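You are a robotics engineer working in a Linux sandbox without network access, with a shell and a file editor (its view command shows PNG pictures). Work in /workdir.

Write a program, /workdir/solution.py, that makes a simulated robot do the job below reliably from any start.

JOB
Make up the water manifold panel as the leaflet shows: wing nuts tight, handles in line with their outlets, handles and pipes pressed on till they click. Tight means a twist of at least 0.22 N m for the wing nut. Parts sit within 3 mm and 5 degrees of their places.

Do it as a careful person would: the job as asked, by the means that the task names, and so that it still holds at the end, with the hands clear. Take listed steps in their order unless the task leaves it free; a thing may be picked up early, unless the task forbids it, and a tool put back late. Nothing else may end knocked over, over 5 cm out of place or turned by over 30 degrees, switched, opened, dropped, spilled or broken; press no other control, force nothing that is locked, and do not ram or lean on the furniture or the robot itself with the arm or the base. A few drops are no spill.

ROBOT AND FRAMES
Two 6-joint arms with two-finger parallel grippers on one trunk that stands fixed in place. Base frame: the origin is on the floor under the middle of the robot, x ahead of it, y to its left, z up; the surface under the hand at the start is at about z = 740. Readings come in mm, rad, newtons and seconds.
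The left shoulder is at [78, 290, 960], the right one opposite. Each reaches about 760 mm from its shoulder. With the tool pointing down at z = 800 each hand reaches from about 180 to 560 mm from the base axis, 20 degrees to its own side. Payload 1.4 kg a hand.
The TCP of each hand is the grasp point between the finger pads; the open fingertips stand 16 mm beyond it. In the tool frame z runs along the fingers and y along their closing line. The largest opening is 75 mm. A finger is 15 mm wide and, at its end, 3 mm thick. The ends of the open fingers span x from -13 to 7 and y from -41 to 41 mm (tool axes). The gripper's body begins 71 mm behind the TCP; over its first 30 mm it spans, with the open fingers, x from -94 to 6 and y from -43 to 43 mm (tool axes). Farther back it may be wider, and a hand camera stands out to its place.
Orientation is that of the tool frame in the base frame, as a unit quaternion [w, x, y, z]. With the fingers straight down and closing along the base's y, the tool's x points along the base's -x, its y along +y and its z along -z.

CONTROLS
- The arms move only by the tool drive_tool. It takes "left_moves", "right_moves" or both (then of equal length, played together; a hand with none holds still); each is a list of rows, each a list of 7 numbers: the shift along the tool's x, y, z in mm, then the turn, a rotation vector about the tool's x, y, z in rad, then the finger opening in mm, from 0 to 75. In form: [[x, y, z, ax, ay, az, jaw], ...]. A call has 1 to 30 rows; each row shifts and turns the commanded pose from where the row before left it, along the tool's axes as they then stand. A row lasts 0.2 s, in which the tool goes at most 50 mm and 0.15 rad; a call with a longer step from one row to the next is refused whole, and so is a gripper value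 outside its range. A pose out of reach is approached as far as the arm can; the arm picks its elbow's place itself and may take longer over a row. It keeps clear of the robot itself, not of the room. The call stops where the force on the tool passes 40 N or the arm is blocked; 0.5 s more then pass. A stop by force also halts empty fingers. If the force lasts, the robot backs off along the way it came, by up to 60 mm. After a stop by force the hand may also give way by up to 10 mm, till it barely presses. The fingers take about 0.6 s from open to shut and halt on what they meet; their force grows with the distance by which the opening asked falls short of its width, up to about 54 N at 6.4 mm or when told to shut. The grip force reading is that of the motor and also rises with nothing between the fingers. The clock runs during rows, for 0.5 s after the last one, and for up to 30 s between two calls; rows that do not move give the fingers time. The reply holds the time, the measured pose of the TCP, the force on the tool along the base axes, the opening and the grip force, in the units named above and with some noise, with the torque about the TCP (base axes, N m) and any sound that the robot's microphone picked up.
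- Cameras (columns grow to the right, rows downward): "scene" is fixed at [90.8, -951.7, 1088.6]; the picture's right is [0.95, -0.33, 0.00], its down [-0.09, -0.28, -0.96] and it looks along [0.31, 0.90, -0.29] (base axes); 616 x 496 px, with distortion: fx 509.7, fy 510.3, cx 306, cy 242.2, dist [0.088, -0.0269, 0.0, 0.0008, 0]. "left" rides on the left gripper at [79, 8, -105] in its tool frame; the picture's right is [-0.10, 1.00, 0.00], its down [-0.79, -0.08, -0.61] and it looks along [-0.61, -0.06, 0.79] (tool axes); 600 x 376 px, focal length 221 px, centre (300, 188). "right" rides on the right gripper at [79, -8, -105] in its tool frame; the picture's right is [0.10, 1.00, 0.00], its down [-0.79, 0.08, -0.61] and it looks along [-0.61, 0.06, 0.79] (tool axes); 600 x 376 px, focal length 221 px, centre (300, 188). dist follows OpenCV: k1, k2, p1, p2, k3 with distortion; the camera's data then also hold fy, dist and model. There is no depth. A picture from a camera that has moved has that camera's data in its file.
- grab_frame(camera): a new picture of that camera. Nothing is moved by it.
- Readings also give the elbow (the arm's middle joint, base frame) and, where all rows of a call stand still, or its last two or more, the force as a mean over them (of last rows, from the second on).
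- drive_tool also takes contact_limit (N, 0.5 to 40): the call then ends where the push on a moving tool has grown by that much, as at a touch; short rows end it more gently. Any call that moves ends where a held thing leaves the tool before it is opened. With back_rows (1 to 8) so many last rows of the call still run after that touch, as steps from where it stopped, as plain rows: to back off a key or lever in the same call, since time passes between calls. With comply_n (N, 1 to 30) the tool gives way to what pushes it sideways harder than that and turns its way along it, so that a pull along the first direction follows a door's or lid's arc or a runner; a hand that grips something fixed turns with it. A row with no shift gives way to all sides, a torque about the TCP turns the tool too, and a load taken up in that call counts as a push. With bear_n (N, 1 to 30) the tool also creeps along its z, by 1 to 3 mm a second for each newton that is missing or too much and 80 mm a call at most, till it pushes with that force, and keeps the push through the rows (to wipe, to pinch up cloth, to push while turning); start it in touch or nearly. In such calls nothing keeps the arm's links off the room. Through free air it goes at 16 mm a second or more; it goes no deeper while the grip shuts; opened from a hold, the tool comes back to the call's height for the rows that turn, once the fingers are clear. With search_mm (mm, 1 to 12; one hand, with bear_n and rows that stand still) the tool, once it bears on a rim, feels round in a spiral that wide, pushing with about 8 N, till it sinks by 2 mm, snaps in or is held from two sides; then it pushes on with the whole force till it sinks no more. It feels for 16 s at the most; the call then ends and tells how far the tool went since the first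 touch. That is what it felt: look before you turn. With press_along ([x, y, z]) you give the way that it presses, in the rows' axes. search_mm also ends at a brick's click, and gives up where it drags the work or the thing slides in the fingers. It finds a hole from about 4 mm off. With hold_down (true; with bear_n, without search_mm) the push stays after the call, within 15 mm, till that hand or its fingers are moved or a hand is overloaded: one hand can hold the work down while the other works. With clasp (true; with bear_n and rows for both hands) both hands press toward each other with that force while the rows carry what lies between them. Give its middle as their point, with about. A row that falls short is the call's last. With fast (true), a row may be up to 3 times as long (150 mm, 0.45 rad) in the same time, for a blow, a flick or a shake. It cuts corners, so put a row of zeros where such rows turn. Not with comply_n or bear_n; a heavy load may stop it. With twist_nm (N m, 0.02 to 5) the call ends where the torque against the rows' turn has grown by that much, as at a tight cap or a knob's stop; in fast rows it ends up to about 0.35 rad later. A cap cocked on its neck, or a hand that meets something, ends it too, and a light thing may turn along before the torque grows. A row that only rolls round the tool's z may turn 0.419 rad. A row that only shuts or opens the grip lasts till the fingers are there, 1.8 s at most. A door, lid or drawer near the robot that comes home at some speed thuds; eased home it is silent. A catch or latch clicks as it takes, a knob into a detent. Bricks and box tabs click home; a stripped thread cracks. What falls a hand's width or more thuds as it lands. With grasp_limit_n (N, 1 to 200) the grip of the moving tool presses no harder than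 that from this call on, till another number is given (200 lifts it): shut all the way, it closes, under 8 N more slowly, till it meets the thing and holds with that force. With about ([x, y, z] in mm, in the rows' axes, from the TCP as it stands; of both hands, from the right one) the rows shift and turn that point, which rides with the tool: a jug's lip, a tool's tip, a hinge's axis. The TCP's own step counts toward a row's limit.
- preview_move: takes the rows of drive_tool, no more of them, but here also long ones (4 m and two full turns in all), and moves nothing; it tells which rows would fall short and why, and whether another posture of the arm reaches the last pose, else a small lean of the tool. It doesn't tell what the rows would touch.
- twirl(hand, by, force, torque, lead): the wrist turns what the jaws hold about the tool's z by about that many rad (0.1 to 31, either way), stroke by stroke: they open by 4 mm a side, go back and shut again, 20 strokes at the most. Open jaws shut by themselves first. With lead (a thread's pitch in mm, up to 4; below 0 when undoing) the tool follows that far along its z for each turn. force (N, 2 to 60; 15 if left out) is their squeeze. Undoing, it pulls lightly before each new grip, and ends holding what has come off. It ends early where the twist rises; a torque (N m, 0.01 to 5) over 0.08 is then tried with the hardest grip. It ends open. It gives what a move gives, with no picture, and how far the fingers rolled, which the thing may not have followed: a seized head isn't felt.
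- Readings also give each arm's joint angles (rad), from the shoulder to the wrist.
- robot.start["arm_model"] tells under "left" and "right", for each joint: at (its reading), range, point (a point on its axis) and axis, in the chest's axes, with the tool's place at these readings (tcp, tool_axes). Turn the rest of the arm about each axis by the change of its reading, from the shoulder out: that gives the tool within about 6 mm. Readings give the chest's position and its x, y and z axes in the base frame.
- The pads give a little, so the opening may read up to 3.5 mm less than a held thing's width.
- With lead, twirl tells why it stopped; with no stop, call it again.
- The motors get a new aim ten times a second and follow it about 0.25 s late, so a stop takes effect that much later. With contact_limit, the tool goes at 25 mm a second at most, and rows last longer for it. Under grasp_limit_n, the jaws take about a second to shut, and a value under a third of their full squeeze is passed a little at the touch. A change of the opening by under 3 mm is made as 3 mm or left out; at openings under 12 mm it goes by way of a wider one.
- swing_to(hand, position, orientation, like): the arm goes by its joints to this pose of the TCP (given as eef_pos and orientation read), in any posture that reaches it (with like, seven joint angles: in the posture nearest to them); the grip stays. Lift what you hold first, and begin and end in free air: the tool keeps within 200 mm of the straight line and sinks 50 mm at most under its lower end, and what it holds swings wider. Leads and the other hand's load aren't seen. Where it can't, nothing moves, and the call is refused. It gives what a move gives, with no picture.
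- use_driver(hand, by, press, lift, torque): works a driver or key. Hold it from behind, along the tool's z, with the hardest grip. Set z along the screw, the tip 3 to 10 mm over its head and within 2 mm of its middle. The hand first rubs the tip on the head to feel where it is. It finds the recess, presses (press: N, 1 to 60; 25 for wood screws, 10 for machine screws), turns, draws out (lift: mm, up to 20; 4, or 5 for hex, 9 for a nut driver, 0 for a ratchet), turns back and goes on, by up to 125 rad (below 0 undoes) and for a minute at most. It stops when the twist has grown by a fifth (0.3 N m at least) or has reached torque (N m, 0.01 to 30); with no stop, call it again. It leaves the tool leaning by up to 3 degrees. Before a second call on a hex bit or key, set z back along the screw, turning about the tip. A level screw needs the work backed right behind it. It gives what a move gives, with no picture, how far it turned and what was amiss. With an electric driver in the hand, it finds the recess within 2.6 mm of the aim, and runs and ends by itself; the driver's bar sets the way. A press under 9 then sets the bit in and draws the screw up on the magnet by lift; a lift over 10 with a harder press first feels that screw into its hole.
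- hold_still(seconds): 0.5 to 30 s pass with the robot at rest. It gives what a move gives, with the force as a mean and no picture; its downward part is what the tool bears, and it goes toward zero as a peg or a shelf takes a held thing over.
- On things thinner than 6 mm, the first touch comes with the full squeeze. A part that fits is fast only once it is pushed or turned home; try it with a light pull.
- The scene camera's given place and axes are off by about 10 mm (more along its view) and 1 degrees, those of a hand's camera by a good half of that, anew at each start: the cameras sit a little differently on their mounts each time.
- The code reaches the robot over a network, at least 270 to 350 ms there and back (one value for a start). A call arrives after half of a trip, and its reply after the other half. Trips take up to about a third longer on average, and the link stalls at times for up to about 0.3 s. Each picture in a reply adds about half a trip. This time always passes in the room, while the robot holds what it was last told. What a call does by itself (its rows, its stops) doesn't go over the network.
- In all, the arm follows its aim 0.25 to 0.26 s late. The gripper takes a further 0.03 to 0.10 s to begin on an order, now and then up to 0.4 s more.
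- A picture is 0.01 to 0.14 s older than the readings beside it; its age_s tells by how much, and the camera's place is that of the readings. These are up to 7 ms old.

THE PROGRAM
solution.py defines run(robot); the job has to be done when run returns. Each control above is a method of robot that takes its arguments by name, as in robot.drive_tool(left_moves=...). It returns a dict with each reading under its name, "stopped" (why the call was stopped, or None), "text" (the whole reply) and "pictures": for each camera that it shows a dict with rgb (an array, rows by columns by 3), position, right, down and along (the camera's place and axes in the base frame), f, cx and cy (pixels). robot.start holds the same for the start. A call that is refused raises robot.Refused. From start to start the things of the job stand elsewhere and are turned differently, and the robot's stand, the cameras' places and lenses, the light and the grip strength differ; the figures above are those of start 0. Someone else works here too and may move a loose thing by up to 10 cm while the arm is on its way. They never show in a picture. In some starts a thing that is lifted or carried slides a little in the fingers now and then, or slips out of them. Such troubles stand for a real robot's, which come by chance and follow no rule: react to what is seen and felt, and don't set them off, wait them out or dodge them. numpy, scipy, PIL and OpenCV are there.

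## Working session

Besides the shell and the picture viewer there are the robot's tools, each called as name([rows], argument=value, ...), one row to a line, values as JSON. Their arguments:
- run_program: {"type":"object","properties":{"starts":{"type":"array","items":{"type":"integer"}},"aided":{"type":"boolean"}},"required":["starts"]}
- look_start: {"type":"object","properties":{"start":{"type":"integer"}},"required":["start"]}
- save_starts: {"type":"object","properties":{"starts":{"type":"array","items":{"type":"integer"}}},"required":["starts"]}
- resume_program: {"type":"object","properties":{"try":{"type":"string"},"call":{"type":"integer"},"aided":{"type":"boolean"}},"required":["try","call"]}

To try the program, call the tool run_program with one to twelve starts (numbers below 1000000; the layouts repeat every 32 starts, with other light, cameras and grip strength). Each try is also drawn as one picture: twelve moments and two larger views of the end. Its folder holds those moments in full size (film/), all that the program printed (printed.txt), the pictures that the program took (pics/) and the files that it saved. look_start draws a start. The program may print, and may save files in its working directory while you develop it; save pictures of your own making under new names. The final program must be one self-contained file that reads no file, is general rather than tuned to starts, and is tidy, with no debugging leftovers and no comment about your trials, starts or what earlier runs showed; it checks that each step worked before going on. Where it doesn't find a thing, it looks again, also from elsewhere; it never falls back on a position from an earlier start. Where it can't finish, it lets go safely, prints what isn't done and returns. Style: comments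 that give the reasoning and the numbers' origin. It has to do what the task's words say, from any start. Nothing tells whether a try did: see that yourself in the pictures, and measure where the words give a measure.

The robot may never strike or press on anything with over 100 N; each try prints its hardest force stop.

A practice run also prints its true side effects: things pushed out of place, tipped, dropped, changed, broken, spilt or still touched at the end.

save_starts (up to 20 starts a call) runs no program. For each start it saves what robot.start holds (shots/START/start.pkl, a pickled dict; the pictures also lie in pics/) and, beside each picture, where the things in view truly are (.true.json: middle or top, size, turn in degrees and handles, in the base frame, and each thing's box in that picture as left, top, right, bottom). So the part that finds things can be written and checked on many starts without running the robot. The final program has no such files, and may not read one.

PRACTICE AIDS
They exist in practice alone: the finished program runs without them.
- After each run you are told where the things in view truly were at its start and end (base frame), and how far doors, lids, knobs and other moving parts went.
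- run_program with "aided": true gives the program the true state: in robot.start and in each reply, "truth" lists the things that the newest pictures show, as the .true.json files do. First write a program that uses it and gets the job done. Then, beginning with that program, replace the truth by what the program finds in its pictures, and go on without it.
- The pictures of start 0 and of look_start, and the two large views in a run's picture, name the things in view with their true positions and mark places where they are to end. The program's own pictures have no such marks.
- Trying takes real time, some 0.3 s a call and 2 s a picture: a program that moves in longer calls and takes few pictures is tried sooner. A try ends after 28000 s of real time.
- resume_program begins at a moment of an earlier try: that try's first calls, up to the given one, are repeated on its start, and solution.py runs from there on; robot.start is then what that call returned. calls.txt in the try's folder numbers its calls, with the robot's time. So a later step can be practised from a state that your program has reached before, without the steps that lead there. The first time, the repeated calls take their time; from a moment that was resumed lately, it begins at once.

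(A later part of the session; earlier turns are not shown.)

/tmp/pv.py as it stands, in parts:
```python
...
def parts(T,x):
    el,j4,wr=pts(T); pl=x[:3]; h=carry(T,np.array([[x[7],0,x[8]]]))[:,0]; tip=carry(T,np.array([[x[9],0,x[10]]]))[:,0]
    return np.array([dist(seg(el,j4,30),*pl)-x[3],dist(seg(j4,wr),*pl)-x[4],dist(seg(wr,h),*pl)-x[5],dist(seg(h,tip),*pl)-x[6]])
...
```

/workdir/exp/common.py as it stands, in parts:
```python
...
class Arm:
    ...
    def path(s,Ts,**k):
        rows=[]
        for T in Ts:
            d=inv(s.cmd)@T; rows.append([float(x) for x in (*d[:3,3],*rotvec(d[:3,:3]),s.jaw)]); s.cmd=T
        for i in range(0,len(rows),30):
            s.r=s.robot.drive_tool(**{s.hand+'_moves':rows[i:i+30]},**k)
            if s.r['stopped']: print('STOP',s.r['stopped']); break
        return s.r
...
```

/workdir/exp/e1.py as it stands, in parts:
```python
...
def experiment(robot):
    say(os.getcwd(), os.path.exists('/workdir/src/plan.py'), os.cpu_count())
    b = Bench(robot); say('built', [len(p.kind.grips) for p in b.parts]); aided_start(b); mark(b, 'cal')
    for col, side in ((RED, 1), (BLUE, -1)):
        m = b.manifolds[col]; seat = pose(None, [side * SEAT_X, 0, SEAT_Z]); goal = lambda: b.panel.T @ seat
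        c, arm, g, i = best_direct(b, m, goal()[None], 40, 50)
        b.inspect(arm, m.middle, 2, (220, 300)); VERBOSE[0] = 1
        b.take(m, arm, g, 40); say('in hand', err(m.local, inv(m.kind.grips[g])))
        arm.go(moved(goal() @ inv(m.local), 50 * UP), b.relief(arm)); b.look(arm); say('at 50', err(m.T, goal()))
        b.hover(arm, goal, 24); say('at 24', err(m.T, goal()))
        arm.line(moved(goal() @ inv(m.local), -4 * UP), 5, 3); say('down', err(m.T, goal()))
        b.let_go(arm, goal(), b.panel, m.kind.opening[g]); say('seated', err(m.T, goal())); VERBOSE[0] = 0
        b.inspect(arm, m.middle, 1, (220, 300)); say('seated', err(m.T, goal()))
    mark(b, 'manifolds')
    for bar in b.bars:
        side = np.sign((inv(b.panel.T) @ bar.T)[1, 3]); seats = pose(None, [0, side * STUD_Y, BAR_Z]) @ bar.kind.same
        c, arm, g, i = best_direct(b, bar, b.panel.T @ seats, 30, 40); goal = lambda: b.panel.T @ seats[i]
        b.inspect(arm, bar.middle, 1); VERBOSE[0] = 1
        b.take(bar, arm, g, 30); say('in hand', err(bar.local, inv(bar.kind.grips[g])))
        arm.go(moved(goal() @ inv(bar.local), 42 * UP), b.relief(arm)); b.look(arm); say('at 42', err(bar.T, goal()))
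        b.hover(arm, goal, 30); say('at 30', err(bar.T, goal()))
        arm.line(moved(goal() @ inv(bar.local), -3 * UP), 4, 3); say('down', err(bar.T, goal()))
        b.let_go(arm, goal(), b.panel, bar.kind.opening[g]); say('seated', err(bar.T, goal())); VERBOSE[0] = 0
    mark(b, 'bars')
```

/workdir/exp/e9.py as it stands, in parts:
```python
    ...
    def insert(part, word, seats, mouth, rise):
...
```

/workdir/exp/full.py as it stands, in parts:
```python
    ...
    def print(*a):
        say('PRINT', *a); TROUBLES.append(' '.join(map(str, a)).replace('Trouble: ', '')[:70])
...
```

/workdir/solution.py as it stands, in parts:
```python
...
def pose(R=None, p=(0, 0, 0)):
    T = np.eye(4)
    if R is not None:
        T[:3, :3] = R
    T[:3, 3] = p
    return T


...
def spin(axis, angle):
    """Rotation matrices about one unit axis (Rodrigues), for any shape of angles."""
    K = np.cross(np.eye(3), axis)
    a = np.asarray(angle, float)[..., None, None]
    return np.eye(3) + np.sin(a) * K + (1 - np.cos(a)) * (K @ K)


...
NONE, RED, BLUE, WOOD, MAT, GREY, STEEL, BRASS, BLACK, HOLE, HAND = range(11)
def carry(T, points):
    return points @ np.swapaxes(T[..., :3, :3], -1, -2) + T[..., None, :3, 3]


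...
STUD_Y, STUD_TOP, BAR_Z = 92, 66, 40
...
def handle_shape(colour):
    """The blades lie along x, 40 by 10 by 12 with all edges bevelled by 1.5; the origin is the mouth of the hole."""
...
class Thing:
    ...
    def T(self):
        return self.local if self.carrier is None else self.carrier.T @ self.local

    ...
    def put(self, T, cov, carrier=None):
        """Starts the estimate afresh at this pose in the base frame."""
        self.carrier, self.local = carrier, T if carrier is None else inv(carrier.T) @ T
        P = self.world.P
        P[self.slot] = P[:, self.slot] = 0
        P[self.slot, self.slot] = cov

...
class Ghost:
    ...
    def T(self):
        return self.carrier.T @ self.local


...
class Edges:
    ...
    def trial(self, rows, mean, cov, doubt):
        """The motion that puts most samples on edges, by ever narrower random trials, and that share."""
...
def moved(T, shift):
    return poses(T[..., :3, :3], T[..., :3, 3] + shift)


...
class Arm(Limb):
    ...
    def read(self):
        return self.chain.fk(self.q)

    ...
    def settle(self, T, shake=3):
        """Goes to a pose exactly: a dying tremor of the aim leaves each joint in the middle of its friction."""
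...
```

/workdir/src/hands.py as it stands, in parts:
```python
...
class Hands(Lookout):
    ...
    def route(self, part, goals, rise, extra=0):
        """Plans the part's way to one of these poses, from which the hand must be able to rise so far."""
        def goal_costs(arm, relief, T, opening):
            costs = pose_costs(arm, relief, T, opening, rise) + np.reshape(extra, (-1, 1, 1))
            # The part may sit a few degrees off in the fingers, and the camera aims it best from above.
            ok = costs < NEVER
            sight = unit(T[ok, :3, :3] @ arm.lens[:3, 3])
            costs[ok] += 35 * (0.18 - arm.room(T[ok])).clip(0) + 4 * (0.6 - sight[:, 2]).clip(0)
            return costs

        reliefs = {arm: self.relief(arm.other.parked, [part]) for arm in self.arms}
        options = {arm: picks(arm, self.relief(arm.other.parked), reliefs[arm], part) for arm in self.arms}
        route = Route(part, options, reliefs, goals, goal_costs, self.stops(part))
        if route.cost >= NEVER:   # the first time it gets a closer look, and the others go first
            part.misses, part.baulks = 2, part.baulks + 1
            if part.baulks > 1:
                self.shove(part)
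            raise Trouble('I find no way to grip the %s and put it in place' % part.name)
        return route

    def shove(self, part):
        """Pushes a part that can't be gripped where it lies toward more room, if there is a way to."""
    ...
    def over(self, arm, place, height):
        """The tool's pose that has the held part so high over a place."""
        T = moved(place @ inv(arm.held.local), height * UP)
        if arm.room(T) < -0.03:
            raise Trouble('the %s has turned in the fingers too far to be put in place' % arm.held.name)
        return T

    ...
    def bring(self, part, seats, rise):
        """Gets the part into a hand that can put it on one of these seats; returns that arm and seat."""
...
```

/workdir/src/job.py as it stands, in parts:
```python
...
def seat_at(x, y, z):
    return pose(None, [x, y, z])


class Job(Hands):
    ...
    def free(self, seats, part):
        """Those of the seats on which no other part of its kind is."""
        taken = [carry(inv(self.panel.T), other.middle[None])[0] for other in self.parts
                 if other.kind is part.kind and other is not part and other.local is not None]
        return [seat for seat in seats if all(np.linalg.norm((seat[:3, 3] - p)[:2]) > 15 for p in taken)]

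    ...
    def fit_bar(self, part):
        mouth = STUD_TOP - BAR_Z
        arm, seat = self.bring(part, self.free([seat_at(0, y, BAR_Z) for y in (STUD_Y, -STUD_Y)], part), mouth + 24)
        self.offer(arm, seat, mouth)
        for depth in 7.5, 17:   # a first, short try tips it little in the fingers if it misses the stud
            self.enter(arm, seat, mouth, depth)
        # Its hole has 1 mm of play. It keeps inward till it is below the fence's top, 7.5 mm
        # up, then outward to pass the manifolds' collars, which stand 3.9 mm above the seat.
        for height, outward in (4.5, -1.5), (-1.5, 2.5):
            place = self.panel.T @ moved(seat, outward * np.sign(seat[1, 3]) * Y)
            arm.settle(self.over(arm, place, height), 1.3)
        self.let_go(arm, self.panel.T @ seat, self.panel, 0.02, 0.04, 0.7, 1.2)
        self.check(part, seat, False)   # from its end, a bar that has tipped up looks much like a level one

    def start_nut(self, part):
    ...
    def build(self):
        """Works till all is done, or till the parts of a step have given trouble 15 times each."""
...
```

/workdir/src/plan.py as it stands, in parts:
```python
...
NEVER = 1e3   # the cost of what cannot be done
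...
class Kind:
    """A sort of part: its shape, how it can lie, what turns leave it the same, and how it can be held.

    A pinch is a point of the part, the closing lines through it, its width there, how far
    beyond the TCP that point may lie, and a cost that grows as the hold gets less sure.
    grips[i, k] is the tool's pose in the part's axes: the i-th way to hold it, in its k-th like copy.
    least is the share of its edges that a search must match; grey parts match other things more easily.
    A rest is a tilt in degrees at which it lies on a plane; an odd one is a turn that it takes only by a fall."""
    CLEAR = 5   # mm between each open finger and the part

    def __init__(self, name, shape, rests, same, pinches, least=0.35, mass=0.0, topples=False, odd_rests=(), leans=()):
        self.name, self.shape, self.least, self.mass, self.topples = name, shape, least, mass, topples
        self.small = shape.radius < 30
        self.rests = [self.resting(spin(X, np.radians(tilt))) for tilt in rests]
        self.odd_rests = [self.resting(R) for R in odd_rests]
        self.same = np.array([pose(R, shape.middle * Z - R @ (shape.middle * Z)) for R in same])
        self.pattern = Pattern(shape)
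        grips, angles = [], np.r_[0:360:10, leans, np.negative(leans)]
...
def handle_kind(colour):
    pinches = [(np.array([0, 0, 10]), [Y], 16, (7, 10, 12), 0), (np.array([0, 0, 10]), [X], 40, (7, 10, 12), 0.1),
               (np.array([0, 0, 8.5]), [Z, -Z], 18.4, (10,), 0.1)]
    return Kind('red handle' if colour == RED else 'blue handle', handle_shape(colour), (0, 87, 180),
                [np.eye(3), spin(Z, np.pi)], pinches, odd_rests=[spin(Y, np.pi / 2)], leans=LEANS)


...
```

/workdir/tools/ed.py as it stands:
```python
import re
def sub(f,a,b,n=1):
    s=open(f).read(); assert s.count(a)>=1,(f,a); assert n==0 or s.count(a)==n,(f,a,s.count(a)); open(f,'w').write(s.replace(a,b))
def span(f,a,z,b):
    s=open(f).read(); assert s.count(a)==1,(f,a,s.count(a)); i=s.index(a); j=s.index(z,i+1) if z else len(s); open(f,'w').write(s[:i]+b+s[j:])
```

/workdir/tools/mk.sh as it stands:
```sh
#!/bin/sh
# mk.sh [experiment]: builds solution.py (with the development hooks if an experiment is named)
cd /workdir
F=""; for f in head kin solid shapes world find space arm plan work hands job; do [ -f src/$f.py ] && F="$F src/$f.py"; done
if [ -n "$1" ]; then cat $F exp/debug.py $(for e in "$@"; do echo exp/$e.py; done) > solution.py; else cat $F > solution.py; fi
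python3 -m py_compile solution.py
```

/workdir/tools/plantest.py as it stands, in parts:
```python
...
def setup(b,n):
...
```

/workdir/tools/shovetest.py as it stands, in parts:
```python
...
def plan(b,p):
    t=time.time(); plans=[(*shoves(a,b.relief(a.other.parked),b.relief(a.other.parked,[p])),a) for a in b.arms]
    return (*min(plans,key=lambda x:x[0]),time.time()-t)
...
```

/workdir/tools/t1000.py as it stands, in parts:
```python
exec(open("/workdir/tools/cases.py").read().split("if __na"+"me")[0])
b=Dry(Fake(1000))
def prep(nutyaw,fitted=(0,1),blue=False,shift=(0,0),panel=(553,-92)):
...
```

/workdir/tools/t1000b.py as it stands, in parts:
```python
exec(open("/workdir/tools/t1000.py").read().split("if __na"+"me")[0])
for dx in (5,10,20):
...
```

```bash
cd /workdir; python - <<'EOF'
import sys; sys.path.insert(0,'/workdir/tools')
from ed import sub
sub('src/plan.py',"""    return Kind('red handle' if colour == RED else 'blue handle', handle_shape(colour), (0, 87, 180),
                [np.eye(3), spin(Z, np.pi)], pinches, odd_rests=[spin(Y, np.pi / 2)], leans=LEANS)
""","""    # A far stem leaves a narrow choice of leans: with less the arm falls short, with more the hand meets the panel's parts.
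    return Kind('red handle' if colour == RED else 'blue handle', handle_shape(colour), (0, 87, 180),
                [np.eye(3), spin(Z, np.pi)], pinches, odd_rests=[spin(Y, np.pi / 2)], leans=(35, 43, 46))
""".replace("A far stem leaves a narrow choice of leans: with less the arm falls short, with more the hand meets the panel's parts.","A far stem allows few leans: with less the arm falls short, with more the hand meets what is fitted."))
sub('src/plan.py',"""    A rest is a tilt in degrees at which it lies on a plane; an odd one is a turn that it takes only by a fall.\"\"\"
""","""    A rest is a tilt in degrees at which it lies on a plane; an odd one is a turn that it takes only by a fall.
    The fingers come from every tenth degree round the closing line, and from the further leans that are given.\"\"\"
""")
sub('src/hands.py',"""            if part.baulks > 1:
                self.shove(part)
""","""            if part.baulks > 1 and all(cost + 0 >= NEVER / 2 for arm in self.arms for cost, _ in options[arm]):
                self.shove(part)
""".replace("cost + 0","cost")) if False else None
sub('src/hands.py',"""        if route.cost >= NEVER:   # the first time it gets a closer look, and the others go first
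            part.misses, part.baulks = 2, part.baulks + 1
            if part.baulks > 1:
                self.shove(part)
""","""        if route.cost >= NEVER:   # the first time it gets a closer look, and the others go first
            part.misses, part.baulks = 2, part.baulks + 1
            # A push is of no use where it is the goal that is out of reach.
            if part.baulks > 1 and any((route.then[arm][:len(goals)] < NEVER).any() for arm in self.arms):
                self.shove(part)
""")
sub('src/job.py',"""        mouth = STUD_TOP - BAR_Z
        arm, seat = self.bring(part, self.free([seat_at(0, y, BAR_Z) for y in (STUD_Y, -STUD_Y)], part), mouth + 24)
""","""        mouth, slope = STUD_TOP - BAR_Z, 0
        if part.carrier is self.panel and part.local is not None:   # a collar may have kept one of its ends up
            along = self.panel.T[:3, :3].T @ part.T[:3, 0]
            slope = along[0] * along[2]
        arm, seat = self.bring(part, self.free([seat_at(0, y, BAR_Z) for y in (STUD_Y, -STUD_Y)], part), mouth + 24)
""")
sub('src/job.py',"""        # up, then outward to pass the manifolds' collars, which stand 3.9 mm above the seat.
        for height, outward in (4.5, -1.5), (-1.5, 2.5):
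            place = self.panel.T @ moved(seat, outward * np.sign(seat[1, 3]) * Y)
            arm.settle(self.over(arm, place, height), 1.3)
""","""        # up, then outward to pass the manifolds' collars, which stand 3.9 mm above the seat.
        # An end that has stayed up before is turned outward by 2 degrees, which gains it 1 mm more.
        side, turn = np.sign(seat[1, 3]), 0.035 * np.sign(slope) * (abs(slope) > 0.025)
        for height, outward, yaw in (4.5, -1.5, 0), (4.5, 2, turn), (-1.5, 2.5, turn):
            place = self.panel.T @ moved(seat, outward * side * Y) @ pose(spin(Z, yaw * side))
            arm.settle(self.over(arm, place, height), 1.3)
""")
EOF
sh tools/mk.sh; awk 'length>120' solution.py; diff -r bak/ctx22_before_src src; timeout 100 python - <<'EOF'
import sys; sys.argv=['x','1','0']
exec(open("/workdir/tools/t1000.py").read().split("if __na"+"me")[0])
for dx in (10,20,60):
    p,_=prep(0,shift=(dx,0)); p.baulks=1; print(dx,trial(b,p,3),OUT,flush=True)
# the retry turn: the end at the panel's -x stands up, on the stud at -y
setup(b,1000); build(b,1); p=b.bars[0]; seat=seat_at(0,-STUD_Y,BAR_Z)
for flip in (0,np.pi):
    p.put(b.panel.T@seat@pose(spin(Y,0.06)@spin(Z,flip)),0,b.panel)
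    along=b.panel.T[:3,:3].T@p.T[:3,0]; slope=along[0]*along[2]; side=-1; turn=0.035*np.sign(slope)
    print('end heights',(carry(inv(b.panel.T)@p.T,np.array([[-50,0,0],[50,0,0.]]))[:,[0,2]]).round(1).tolist(),'y of -x end',carry(seat@pose(spin(Z,turn*side)),np.array([[-30,0,0.]]))[0].round(1))
print(trial(b,p,1),OUT)
EOF
```

```text
diff -r bak/ctx22_before_src/hands.py src/hands.py
41c41,42
<             if part.baulks > 1:
---
>             # A push is of no use where it is the goal that is out of reach.
>             if part.baulks > 1 and any((route.then[arm][:len(goals)] < NEVER).any() for arm in self.arms):
diff -r bak/ctx22_before_src/job.py src/job.py
89c89,92
<         mouth = STUD_TOP - BAR_Z
---
>         mouth, slope = STUD_TOP - BAR_Z, 0
>         if part.carrier is self.panel and part.local is not None:   # a collar may have kept one of its ends up
>             along = self.panel.T[:3, :3].T @ part.T[:3, 0]
>             slope = along[0] * along[2]
96,97c99,102
<         for height, outward in (4.5, -1.5), (-1.5, 2.5):
<             place = self.panel.T @ moved(seat, outward * np.sign(seat[1, 3]) * Y)
---
>         # An end that has stayed up before is turned outward by 2 degrees, which gains it 1 mm more.
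>         side, turn = np.sign(seat[1, 3]), 0.035 * np.sign(slope) * (abs(slope) > 0.025)
>         for height, outward, yaw in (4.5, -1.5, 0), (4.5, 2, turn), (-1.5, 2.5, turn):
>             place = self.panel.T @ moved(seat, outward * side * Y) @ pose(spin(Z, yaw * side))
diff -r bak/ctx22_before_src/plan.py src/plan.py
20c20,21
<     A rest is a tilt in degrees at which it lies on a plane; an odd one is a turn that it takes only by a fall."""
---
>     A rest is a tilt in degrees at which it lies on a plane; an odd one is a turn that it takes only by a fall.
>     The fingers come from every tenth degree round the closing line, and from the further leans that are given."""
23c24
<     def __init__(self, name, shape, rests, same, pinches, least=0.35, mass=0.0, topples=False, odd_rests=()):
---
>     def __init__(self, name, shape, rests, same, pinches, least=0.35, mass=0.0, topples=False, odd_rests=(), leans=()):
30c31
<         grips = []
---
>         grips, angles = [], np.r_[0:360:10, leans, np.negative(leans)]
33c34
<                 for z in round_about(y, unit(np.cross(y, np.cross(y, Z)) if abs(y[2]) < 0.9 else X), range(0, 360, 10)):
---
>                 for z in round_about(y, unit(np.cross(y, np.cross(y, Z)) if abs(y[2]) < 0.9 else X), angles):
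96a98
>     # A far stem allows few leans: with less the arm falls short, with more the hand meets what is fitted.
98c100
<                 [np.eye(3), spin(Z, np.pi)], pinches, odd_rests=[spin(Y, np.pi / 2)])
---
>                 [np.eye(3), spin(Z, np.pi)], pinches, odd_rests=[spin(Y, np.pi / 2)], leans=(35, 43, 46))
10 True ['H20r1>3~', 'H15r27>42~', 'H8r43>43']
20 True ['H23r1>3~', 'H18r27>42~', 'H11r43>43']
60 False []
end heights [[-49.9, 43.0], [49.9, 37.0]] y of -x end [-30. -93.  40.]
end heights [[49.9, 37.0], [-49.9, 43.0]] y of -x end [-30. -93.  40.]
True ['B2r6>9']
```

```bash
cd /workdir; mkdir -p bak/ctx22 && cp -r src solution.py bak/ctx22/
```

```text
(no output)
```

run_program(starts=[1032,1047,1027,1029,1042])

```text
start 1032: the program ran to its end; ended at 3542 s after 1676 calls; force stops 1, the hardest at 44 N; side effects: none; picture: runs/041_start1032/film.png
truly, at the start (base frame, mm): manifold panel middle [547.0, -95.0, 796.0], turned -89.0 degrees; hot manifold middle [592.0, -317.0, 779.0], turned -179.0 degrees; clamp bar middle [491.0, -426.0, 760.0], turned 1.0 degrees; cold manifold middle [584.0, 128.0, 779.0], turned 1.0 degrees; clamp bar middle [479.0, 234.0, 760.0], turned 1.0 degrees; wing nut middle [561.0, -402.0, 761.0], turned 171.0 degrees; red valve handle middle [406.0, -319.0, 763.0], turned -78.0 degrees; red pipe stub middle [678.0, -438.0, 799.0], turned -89.0 degrees; red valve handle middle [358.0, -360.0, 748.0], turned 149.0 degrees; red pipe stub middle [618.0, -439.0, 799.0], turned -89.0 degrees; red valve handle middle [357.0, -202.0, 749.0], turned 33.0 degrees; red pipe stub middle [558.0, -440.0, 799.0], turned -89.0 degrees; wing nut middle [416.0, 257.0, 764.0], turned -89.0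 degrees; blue valve handle middle [389.0, 31.0, 763.0], turned -172.0 degrees; blue pipe stub middle [666.0, 252.0, 799.0], turned -89.0 degrees; blue valve handle middle [415.0, 137.0, 763.0], turned -89.0 degrees
truly, at the end (base frame, mm): manifold panel middle [552.0, -95.0, 796.0], turned -89.0 degrees; hot manifold middle [618.0, -86.0, 803.0], turned -89.0 degrees; clamp bar middle [553.0, -187.0, 818.0], turned 91.0 degrees; cold manifold middle [487.0, -89.0, 803.0], turned 91.0 degrees; clamp bar middle [551.0, -2.0, 818.0], turned 91.0 degrees; wing nut middle [551.0, -3.0, 834.0], turned 37.0 degrees; red valve handle middle [620.0, -142.0, 820.0], turned -89.0 degrees; red pipe stub middle [660.0, -42.0, 854.0], turned -33.0 degrees; red valve handle middle [619.0, -42.0, 820.0], turned -85.0 degrees; red pipe stub middle [661.0, -92.0, 854.0], turned -31.0 degrees; red valve handle middle [620.0, -92.0, 820.0], turned 93.0 degrees; red pipe stub middle [661.0, -141.0, 854.0], turned -25.0 degrees; wing nut middle [554.0, -187.0, 834.0], turned -141.0 degrees; blue valve handle middle [486.0, -145.0, 820.0], turned 91.0 degrees; blue pipe stub middle [445.0, -145.0, 854.0], turned -148.0 degrees; blue valve handle middle [485.0, -45.0, 820.0], turned -89.0 degrees
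The panel is made up.

start 1047: the program ran to its end; ended at 3743 s after 1687 calls; force stops 0; side effects: none; picture: runs/041_start1047/film.png
truly, at the start (base frame, mm): manifold panel middle [548.0, -95.0, 796.0], turned -90.0 degrees; hot manifold middle [590.0, -317.0, 779.0], turned -180.0 degrees; clamp bar middle [488.0, -426.0, 760.0], turned 0.0 degrees; cold manifold middle [587.0, 128.0, 779.0], turned 0.0 degrees; clamp bar middle [483.0, 234.0, 760.0], turned 0.0 degrees; wing nut middle [405.0, -443.0, 761.0], turned 152.0 degrees; red valve handle middle [425.0, -263.0, 763.0], turned 126.0 degrees; red pipe stub middle [675.0, -439.0, 799.0], turned -90.0 degrees; red valve handle middle [421.0, -331.0, 763.0], turned -90.0 degrees; red pipe stub middle [615.0, -440.0, 799.0], turned -90.0 degrees; red valve handle middle [408.0, -374.0, 763.0], turned 143.0 degrees; red pipe stub middle [555.0, -440.0, 799.0], turned -90.0 degrees; wing nut middle [412.0, 147.0, 761.0], turned 130.0 degrees; blue valve handle middle [357.0, 227.0, 748.0], turned -1.0 degrees; blue pipe stub middle [670.0, 251.0, 799.0], turned -90.0 degrees; blue valve handle middle [383.0, 17.0, 763.0], turned 1.0 degrees
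truly, at the end (base frame, mm): manifold panel middle [550.0, -93.0, 796.0], turned -90.0 degrees; hot manifold middle [615.0, -88.0, 803.0], turned -90.0 degrees; clamp bar middle [550.0, -186.0, 818.0], turned 90.0 degrees; cold manifold middle [485.0, -88.0, 803.0], turned 90.0 degrees; clamp bar middle [550.0, -1.0, 818.0], turned 90.0 degrees; wing nut middle [550.0, -185.0, 834.0], turned 87.0 degrees; red valve handle middle [616.0, -94.0, 820.0], turned 91.0 degrees; red pipe stub middle [657.0, -44.0, 854.0], turned -58.0 degrees; red valve handle middle [617.0, -144.0, 820.0], turned -90.0 degrees; red pipe stub middle [657.0, -94.0, 854.0], turned -41.0 degrees; red valve handle middle [616.0, -44.0, 820.0], turned 92.0 degrees; red pipe stub middle [658.0, -144.0, 854.0], turned -28.0 degrees; wing nut middle [549.0, -1.0, 834.0], turned -25.0 degrees; blue valve handle middle [483.0, -44.0, 820.0], turned -90.0 degrees; blue pipe stub middle [443.0, -144.0, 854.0], turned -101.0 degrees; blue valve handle middle [483.0, -94.0, 820.0], turned -90.0 degrees
Trouble: the clamp bar has turned in the fingers too far to be put in place
Trouble: the clamp bar has turned in the fingers too far to be put in place
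The panel is made up.

start 1027: the program ran to its end; ended at 3537 s after 1605 calls; force stops 0; side effects: none; picture: runs/041_start1027/film.png
truly, at the start (base frame, mm): manifold panel middle [393.0, -240.0, 796.0], turned -90.0 degrees; hot manifold middle [434.0, -463.0, 779.0], turned 180.0 degrees; clamp bar middle [331.0, -570.0, 760.0], turned 0.0 degrees; cold manifold middle [434.0, -18.0, 779.0], turned 0.0 degrees; clamp bar middle [332.0, 90.0, 760.0], turned 0.0 degrees; wing nut middle [449.0, -549.0, 761.0], turned -22.0 degrees; red valve handle middle [274.0, -543.0, 763.0], turned 109.0 degrees; red pipe stub middle [518.0, -585.0, 799.0], turned -90.0 degrees; red valve handle middle [283.0, -450.0, 763.0], turned 157.0 degrees; red pipe stub middle [458.0, -585.0, 799.0], turned -90.0 degrees; red valve handle middle [308.0, -649.0, 749.0], turned 101.0 degrees; red pipe stub middle [398.0, -585.0, 799.0], turned -90.0 degrees; wing nut middle [266.0, 123.0, 761.0], turned -127.0 degrees; blue valve handle middle [232.0, -264.0, 763.0], turned 41.0 degrees; blue pipe stub middle [519.0, 105.0, 799.0], turned -90.0 degrees; blue valve handle middle [282.0, 5.0, 763.0], turned -162.0 degrees
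truly, at the end (base frame, mm): manifold panel middle [394.0, -237.0, 796.0], turned -90.0 degrees; hot manifold middle [460.0, -232.0, 803.0], turned -91.0 degrees; clamp bar middle [394.0, -145.0, 818.0], turned 89.0 degrees; cold manifold middle [329.0, -230.0, 803.0], turned 90.0 degrees; clamp bar middle [393.0, -330.0, 818.0], turned -91.0 degrees; wing nut middle [395.0, -145.0, 834.0], turned -138.0 degrees; red valve handle middle [462.0, -238.0, 820.0], turned 90.0 degrees; red pipe stub middle [503.0, -188.0, 854.0], turned -60.0 degrees; red valve handle middle [461.0, -288.0, 820.0], turned -91.0 degrees; red pipe stub middle [502.0, -288.0, 854.0], turned -47.0 degrees; red valve handle middle [462.0, -188.0, 820.0], turned -90.0 degrees; red pipe stub middle [503.0, -238.0, 854.0], turned -29.0 degrees; wing nut middle [394.0, -329.0, 834.0], turned 71.0 degrees; blue valve handle middle [327.0, -286.0, 820.0], turned 89.0 degrees; blue pipe stub middle [287.0, -236.0, 854.0], turned 148.0 degrees; blue valve handle middle [328.0, -236.0, 820.0], turned 89.0 degrees
Trouble: the blue pipe does not go onto its seat
The panel is made up.

start 1029: the program ran to its end; ended at 3032 s after 1338 calls; force stops 0; side effects: none; picture: runs/041_start1029/film.png
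truly, at the start (base frame, mm): manifold panel middle [509.0, -185.0, 796.0], turned 96.0 degrees; hot manifold middle [534.0, -398.0, 779.0], turned -178.0 degrees; clamp bar middle [484.0, -560.0, 760.0], turned 92.0 degrees; cold manifold middle [522.0, 47.0, 779.0], turned 2.0 degrees; clamp bar middle [416.0, 151.0, 760.0], turned 2.0 degrees; wing nut middle [360.0, -510.0, 761.0], turned -45.0 degrees; red valve handle middle [364.0, -360.0, 763.0], turned -88.0 degrees; red pipe stub middle [622.0, -518.0, 799.0], turned -88.0 degrees; red valve handle middle [417.0, -504.0, 763.0], turned 106.0 degrees; red pipe stub middle [562.0, -520.0, 799.0], turned -88.0 degrees; red valve handle middle [304.0, -365.0, 748.0], turned 104.0 degrees; red pipe stub middle [502.0, -521.0, 799.0], turned -88.0 degrees; wing nut middle [352.0, 175.0, 764.0], turned -88.0 degrees; blue valve handle middle [379.0, 6.0, 763.0], turned 6.0 degrees; blue pipe stub middle [603.0, 172.0, 799.0], turned -88.0 degrees; blue valve handle middle [329.0, -212.0, 763.0], turned 23.0 degrees
truly, at the end (base frame, mm): manifold panel middle [509.0, -184.0, 796.0], turned 96.0 degrees; hot manifold middle [444.0, -196.0, 803.0], turned 95.0 degrees; clamp bar middle [500.0, -92.0, 818.0], turned 95.0 degrees; cold manifold middle [575.0, -184.0, 803.0], turned -84.0 degrees; clamp bar middle [518.0, -276.0, 818.0], turned -84.0 degrees; wing nut middle [500.0, -92.0, 834.0], turned 16.0 degrees; red valve handle middle [447.0, -240.0, 820.0], turned -84.0 degrees; red pipe stub middle [401.0, -194.0, 854.0], turned -71.0 degrees; red valve handle middle [442.0, -190.0, 820.0], turned 96.0 degrees; red pipe stub middle [397.0, -144.0, 854.0], turned -49.0 degrees; red valve handle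 middle [438.0, -140.0, 820.0], turned -84.0 degrees; red pipe stub middle [406.0, -244.0, 854.0], turned -40.0 degrees; wing nut middle [518.0, -275.0, 834.0], turned 126.0 degrees; blue valve handle middle [571.0, -128.0, 820.0], turned -84.0 degrees; blue pipe stub middle [612.0, -124.0, 854.0], turned -136.0 degrees; blue valve handle middle [581.0, -227.0, 820.0], turned 96.0 degrees
Trouble: I find no way to grip the clamp bar and put it in place
Trouble: I find no way to grip the clamp bar and put it in place
Trouble: I find no way to grip the clamp bar and put it in place
Trouble: the blue pipe lies otherwise than I planned for
The panel is made up.

start 1042: the program ran to its end; ended at 2773 s after 1293 calls; force stops 0; side effects: none; picture: runs/041_start1042/film.png
truly, at the start (base frame, mm): manifold panel middle [440.0, -190.0, 796.0], turned -90.0 degrees; hot manifold middle [481.0, -413.0, 779.0], turned 180.0 degrees; clamp bar middle [378.0, -520.0, 760.0], turned 0.0 degrees; cold manifold middle [481.0, 33.0, 779.0], turned 0.0 degrees; clamp bar middle [378.0, 140.0, 760.0], turned 0.0 degrees; wing nut middle [262.0, -553.0, 748.0], turned -132.0 degrees; red valve handle middle [312.0, -406.0, 763.0], turned 114.0 degrees; red pipe stub middle [565.0, -535.0, 799.0], turned -90.0 degrees; red valve handle middle [338.0, -522.0, 763.0], turned -39.0 degrees; red pipe stub middle [505.0, -535.0, 799.0], turned -90.0 degrees; red valve handle middle [290.0, -472.0, 763.0], turned -93.0 degrees; red pipe stub middle [445.0, -535.0, 799.0], turned -90.0 degrees; wing nut middle [315.0, 165.0, 764.0], turned -90.0 degrees; blue valve handle middle [614.0, -134.0, 758.0], turned 90.0 degrees; blue pipe stub middle [565.0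, 155.0, 799.0], turned -90.0 degrees; blue valve handle middle [563.0, 190.0, 763.0], turned -110.0 degrees
truly, at the end (base frame, mm): manifold panel middle [440.0, -189.0, 796.0], turned -90.0 degrees; hot manifold middle [506.0, -183.0, 803.0], turned -90.0 degrees; cold manifold middle [374.0, -183.0, 803.0], turned 90.0 degrees; clamp bar middle [439.0, -282.0, 818.0], turned -90.0 degrees; red valve handle middle [507.0, -189.0, 820.0], turned 90.0 degrees; red pipe stub middle [548.0, -139.0, 854.0], turned -41.0 degrees; red valve handle middle [507.0, -239.0, 820.0], turned -90.0 degrees; red pipe stub middle [548.0, -239.0, 854.0], turned -45.0 degrees; red valve handle middle [507.0, -139.0, 820.0], turned -90.0 degrees; red pipe stub middle [548.0, -189.0, 854.0], turned 89.0 degrees; wing nut middle [440.0, -281.0, 834.0], turned 140.0 degrees; blue valve handle middle [373.0, -189.0, 820.0], turned 90.0 degrees; blue pipe stub middle [332.0, -238.0, 854.0], turned -132.0 degrees; blue pipe stub middle [332.0, -188.0, 854.0], turned -148.0 degrees; blue valve handle middle [373.0, -239.0, 820.0], turned -90.0 degrees; blue pipe stub middle [332.0, -138.0, 854.0], turned 88.0 degrees
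The panel is made up.
```

```bash
cd /workdir; cmp solution.py runs/041_start1042/solution.py && echo same-as-tried; python - <<'EOF'
import cv2, glob, json, os, numpy as np
R={'041_start1032':(552,-95),'041_start1047':(550,-93),'041_start1027':(394,-237),'041_start1029':(509,-184),'041_start1042':(440,-189),
   '039_start1021':None,'039_start1022':None,'039_start995':None,'039_start1007':None,'039_start1016':None,'039_start999':None,'039_start992':None}
def last(run):
    fs=sorted(glob.glob('runs/%s/pics/*.png'%run),key=lambda f:int(os.path.basename(f).split('_')[0]))[-2:]
    out=[]
    for f in fs:
        im=cv2.imread(f)[::-1,::-1]; im=(255*(im/255)**.8).astype('u1')[96:,80:520].copy(); im=cv2.resize(im,None,fx=1.5,fy=1.5,interpolation=cv2.INTER_CUBIC)
        cv2.putText(im,run+' '+os.path.basename(f),(4,18),0,.6,(0,255,255),2); out.append(im)
    return np.hstack(out)
k=list(R)
cv2.imwrite('view/end_a.png',np.vstack([last(r) for r in k[:3]]))
cv2.imwrite('view/end_b.png',np.vstack([last(r) for r in k[3:5]]))
cv2.imwrite('view/end_c.png',np.vstack([last(r) for r in k[7:10]]))
cv2.imwrite('view/end_d.png',np.vstack([last(r) for r in k[10:]]))
EOF
for r in runs/039_start* runs/041_start*; do echo "== $r"; sort $r/printed.txt | uniq -c; done
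```

```text
same-as-tried
== runs/039_start1000
      1 Not done: 3 x red pipe not fitted, 3 x blue pipe not fitted, 1 x red handle not fitted
      2 Trouble: I do not find a red handle
      9 Trouble: I find no way to grip the red handle and put it in place
      2 Trouble: the clamp bar has turned in the fingers too far to be put in place
      8 Trouble: the clamp bar is not right on its seat
      1 Trouble: the clamp bar is not where I thought
      1 Trouble: the grip on the wing nut reads 11.6 mm
      1 Trouble: the grip on the wing nut reads 17.9 mm
      1 Trouble: the grip on the wing nut reads 20.2 mm
      1 Trouble: the grip on the wing nut reads 34.9 mm
      2 Trouble: the grip on the wing nut reads 35.3 mm
      1 Trouble: the grip on the wing nut reads 8.8 mm
== runs/039_start1007
      1 The panel is made up.
      1 Trouble: the red handle is not where I thought
== runs/039_start1016
      1 The panel is made up.
      1 Trouble: the clamp bar is not where I thought
== runs/039_start1021
      1 The panel is made up.
      1 Trouble: the red pipe lies otherwise than I planned for
      1 Trouble: the wing nut is not where I thought
== runs/039_start1022
      1 The panel is made up.
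      1 Trouble: the blue handle lies otherwise than I planned for
== runs/039_start992
      1 The panel is made up.
      4 Trouble: the blue handle lies otherwise than I planned for
      1 Trouble: the clamp bar has turned in the fingers too far to be put in place
== runs/039_start995
      1 The panel is made up.
      1 Trouble: the blue pipe does not go onto its seat
      1 Trouble: the grip on the red handle reads 0.0 mm
== runs/039_start999
      1 The panel is made up.
      2 Trouble: the clamp bar is not right on its seat
      1 Trouble: the red pipe does not go onto its seat
      1 Trouble: the red pipe lies otherwise than I planned for
== runs/041_start1027
      1 The panel is made up.
      1 Trouble: the blue pipe does not go onto its seat
== runs/041_start1029
      1 The panel is made up.
      3 Trouble: I find no way to grip the clamp bar and put it in place
      1 Trouble: the blue pipe lies otherwise than I planned for
== runs/041_start1032
      1 The panel is made up.
== runs/041_start1042
      1 The panel is made up.
== runs/041_start1047
      1 The panel is made up.
      2 Trouble: the clamp bar has turned in the fingers too far to be put in place
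```

View /workdir/view/end_a.png

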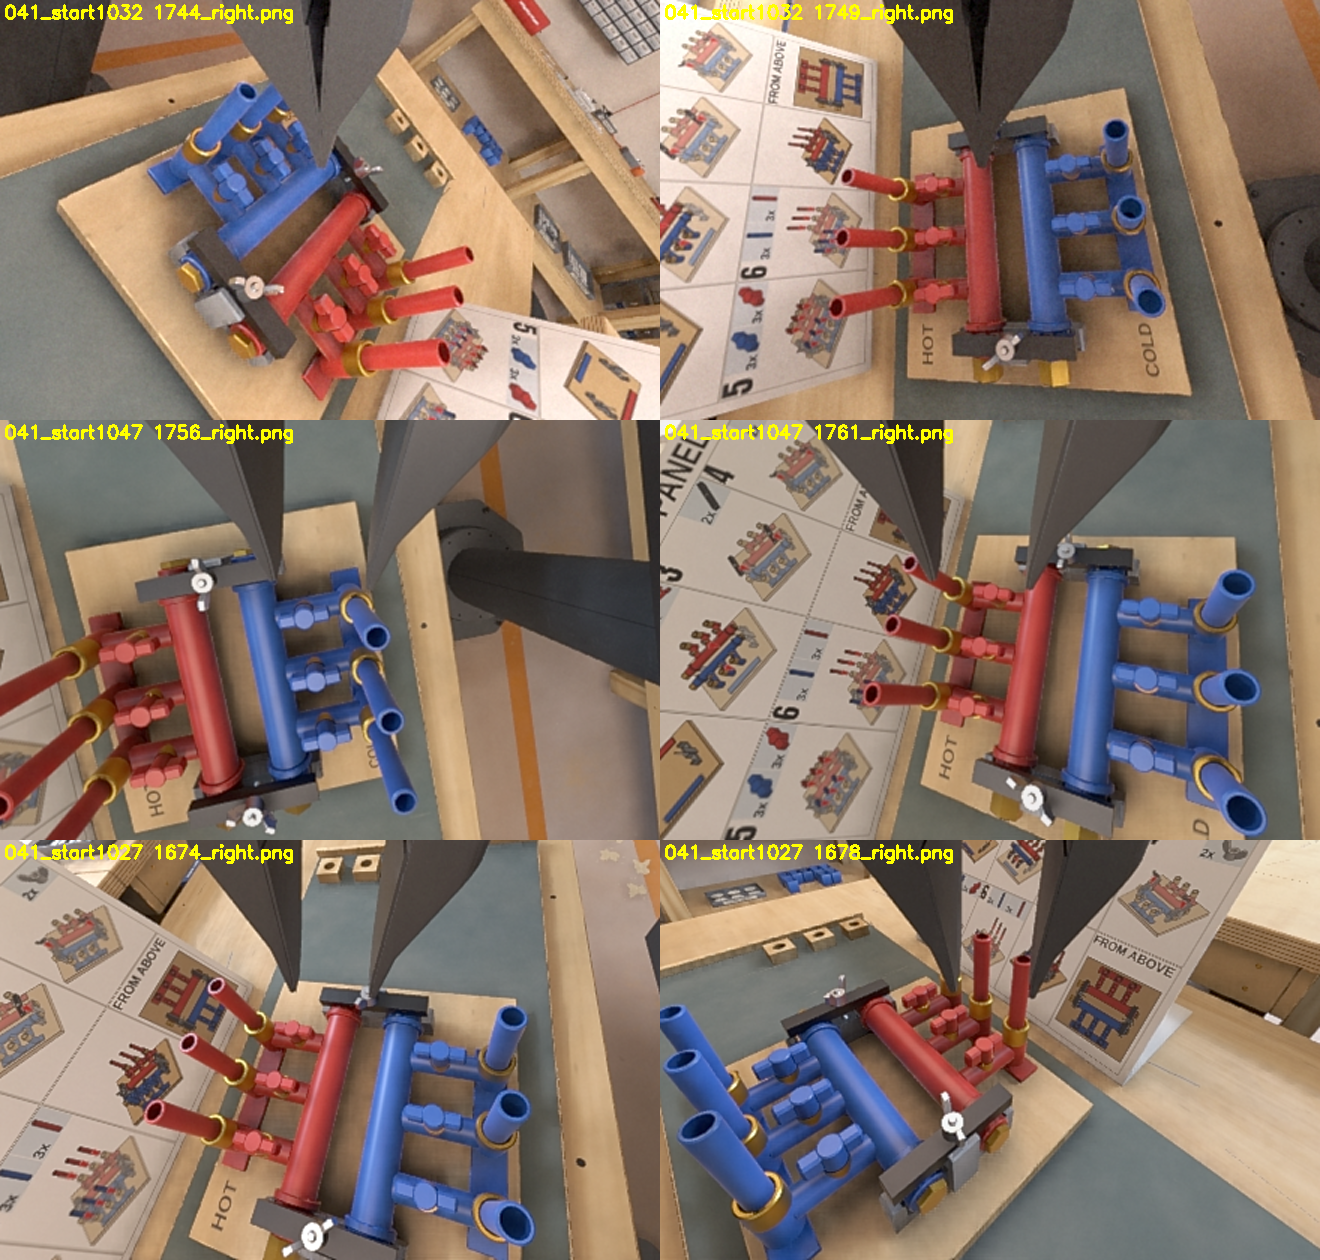

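View /workdir/view/end_b.png

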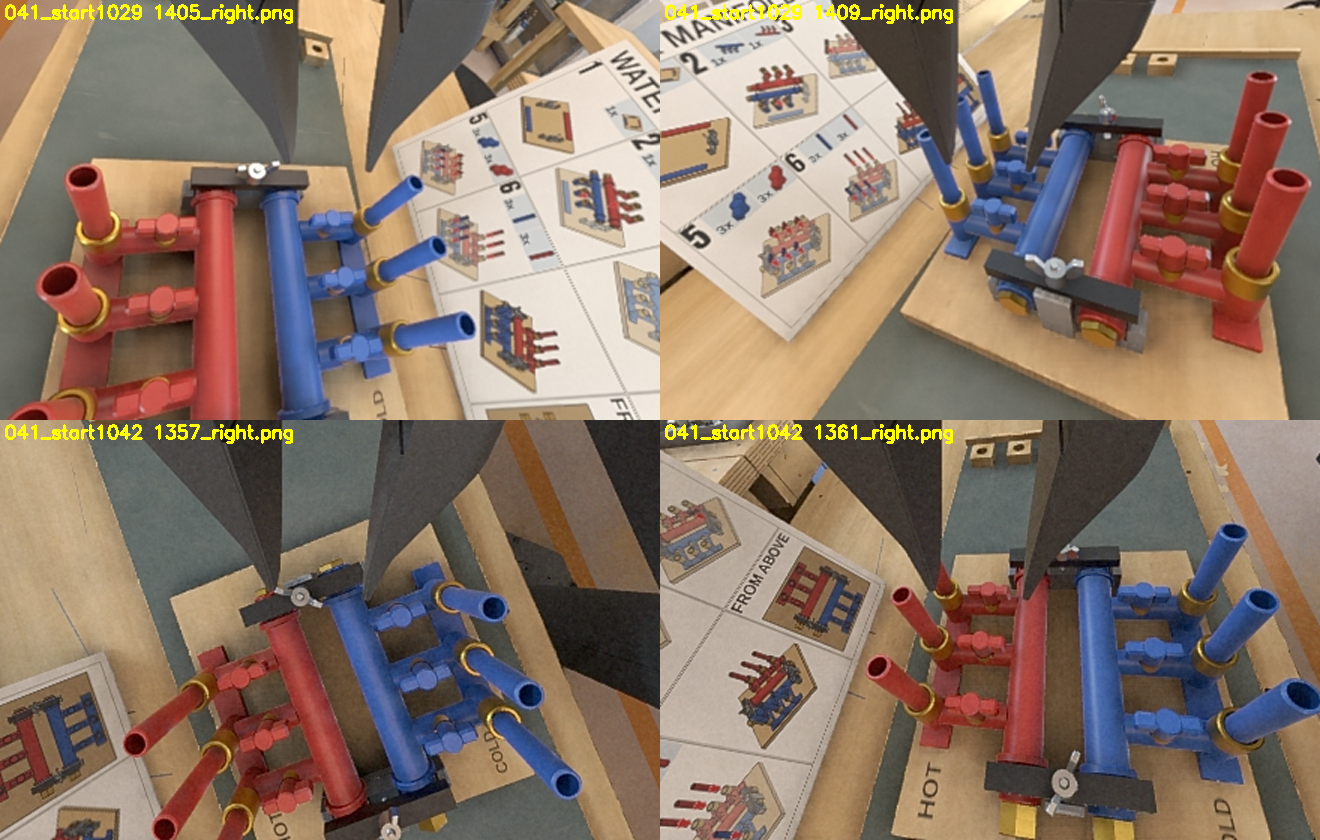

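View /workdir/view/end_c.png

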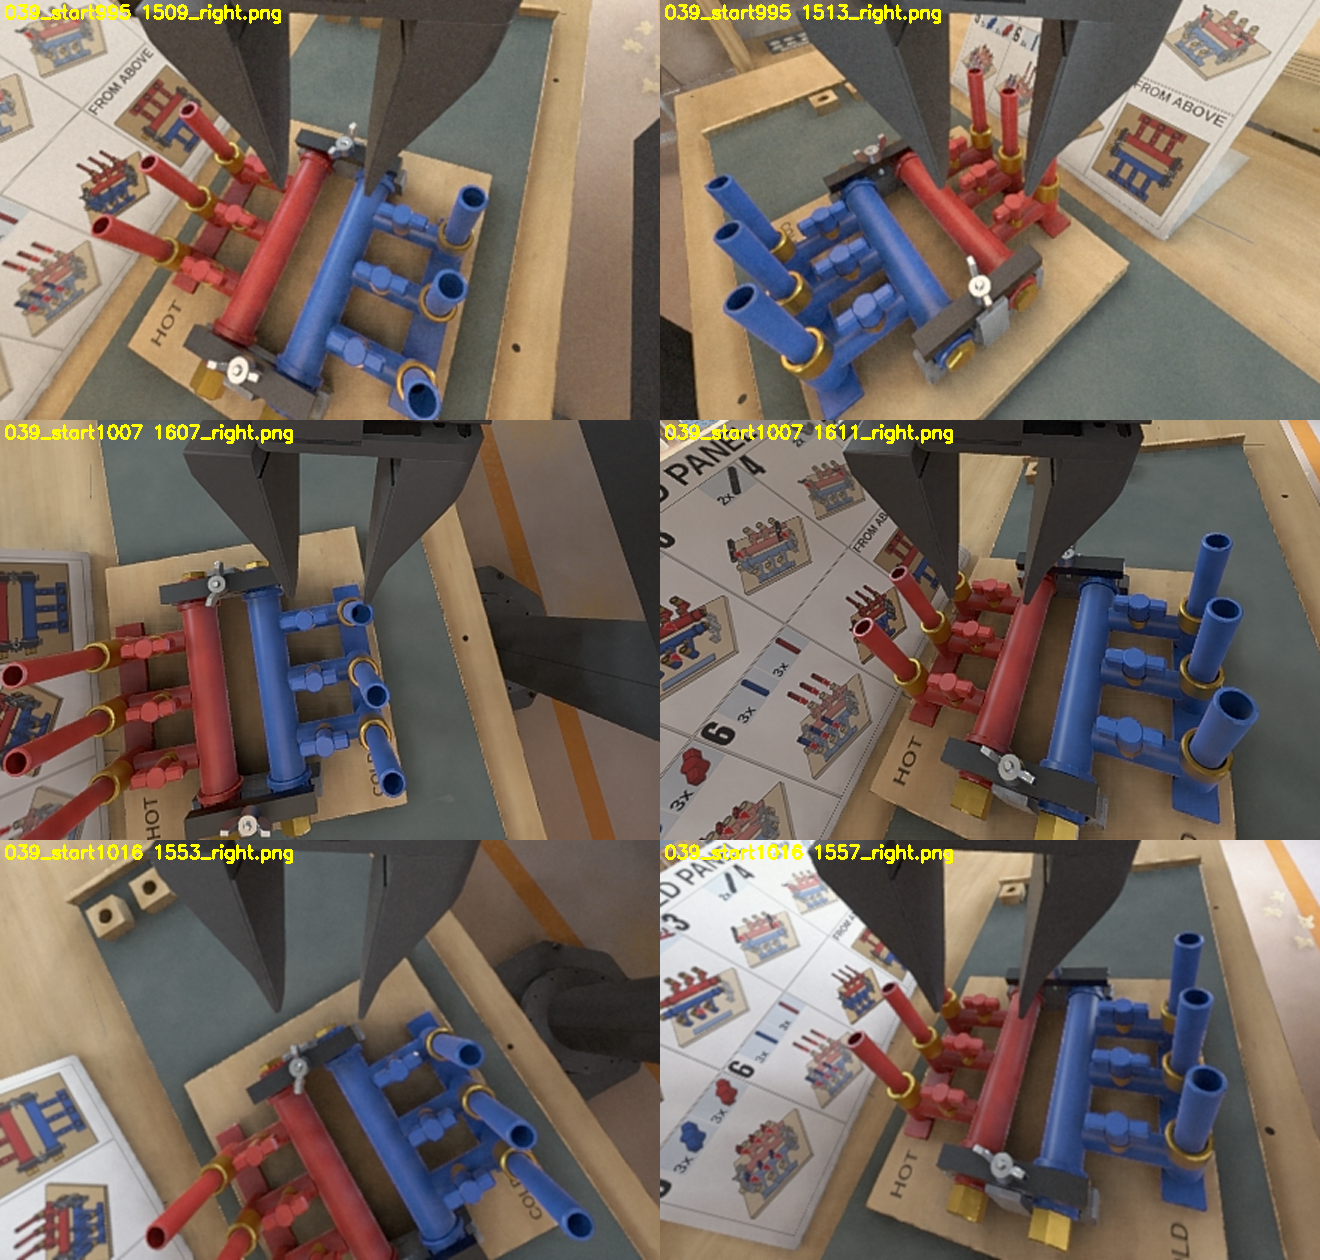

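View /workdir/view/end_d.png

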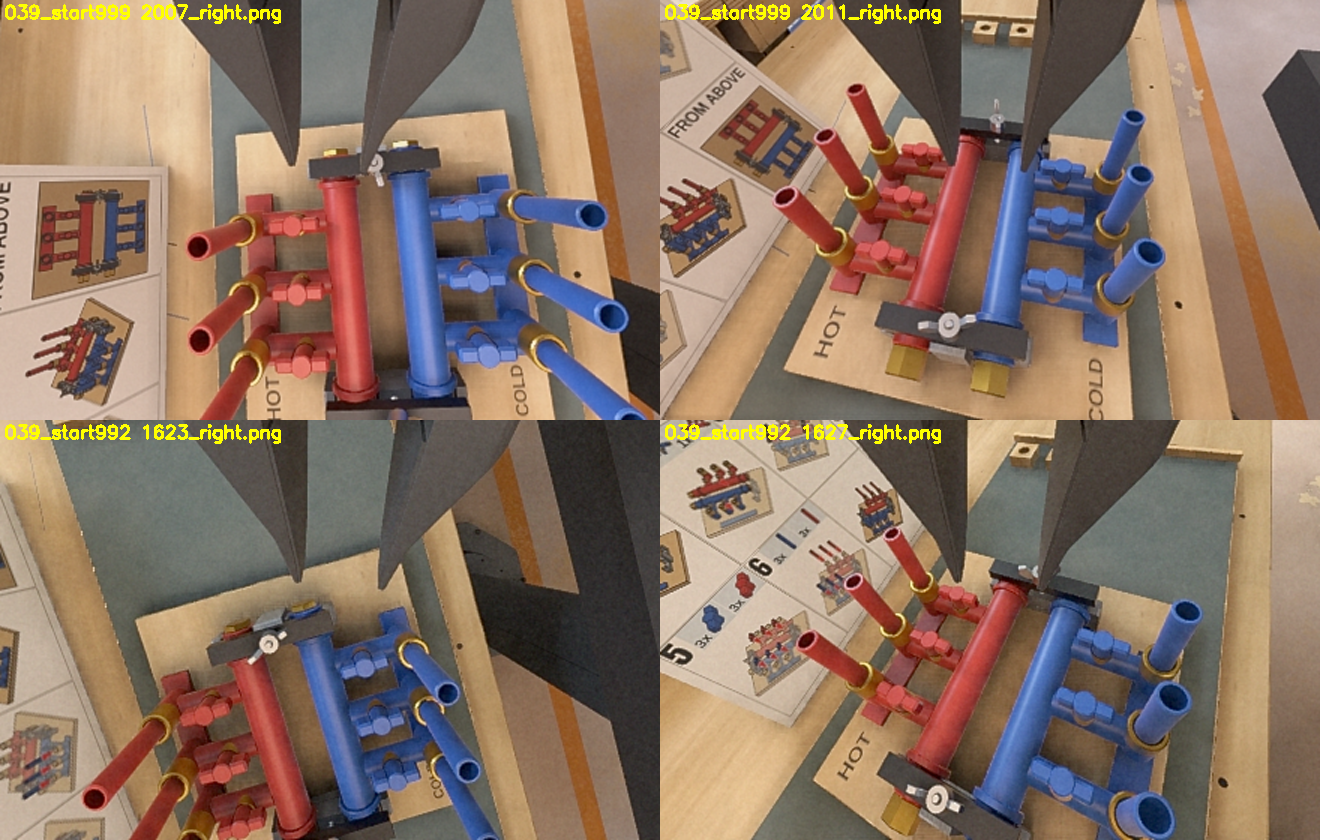

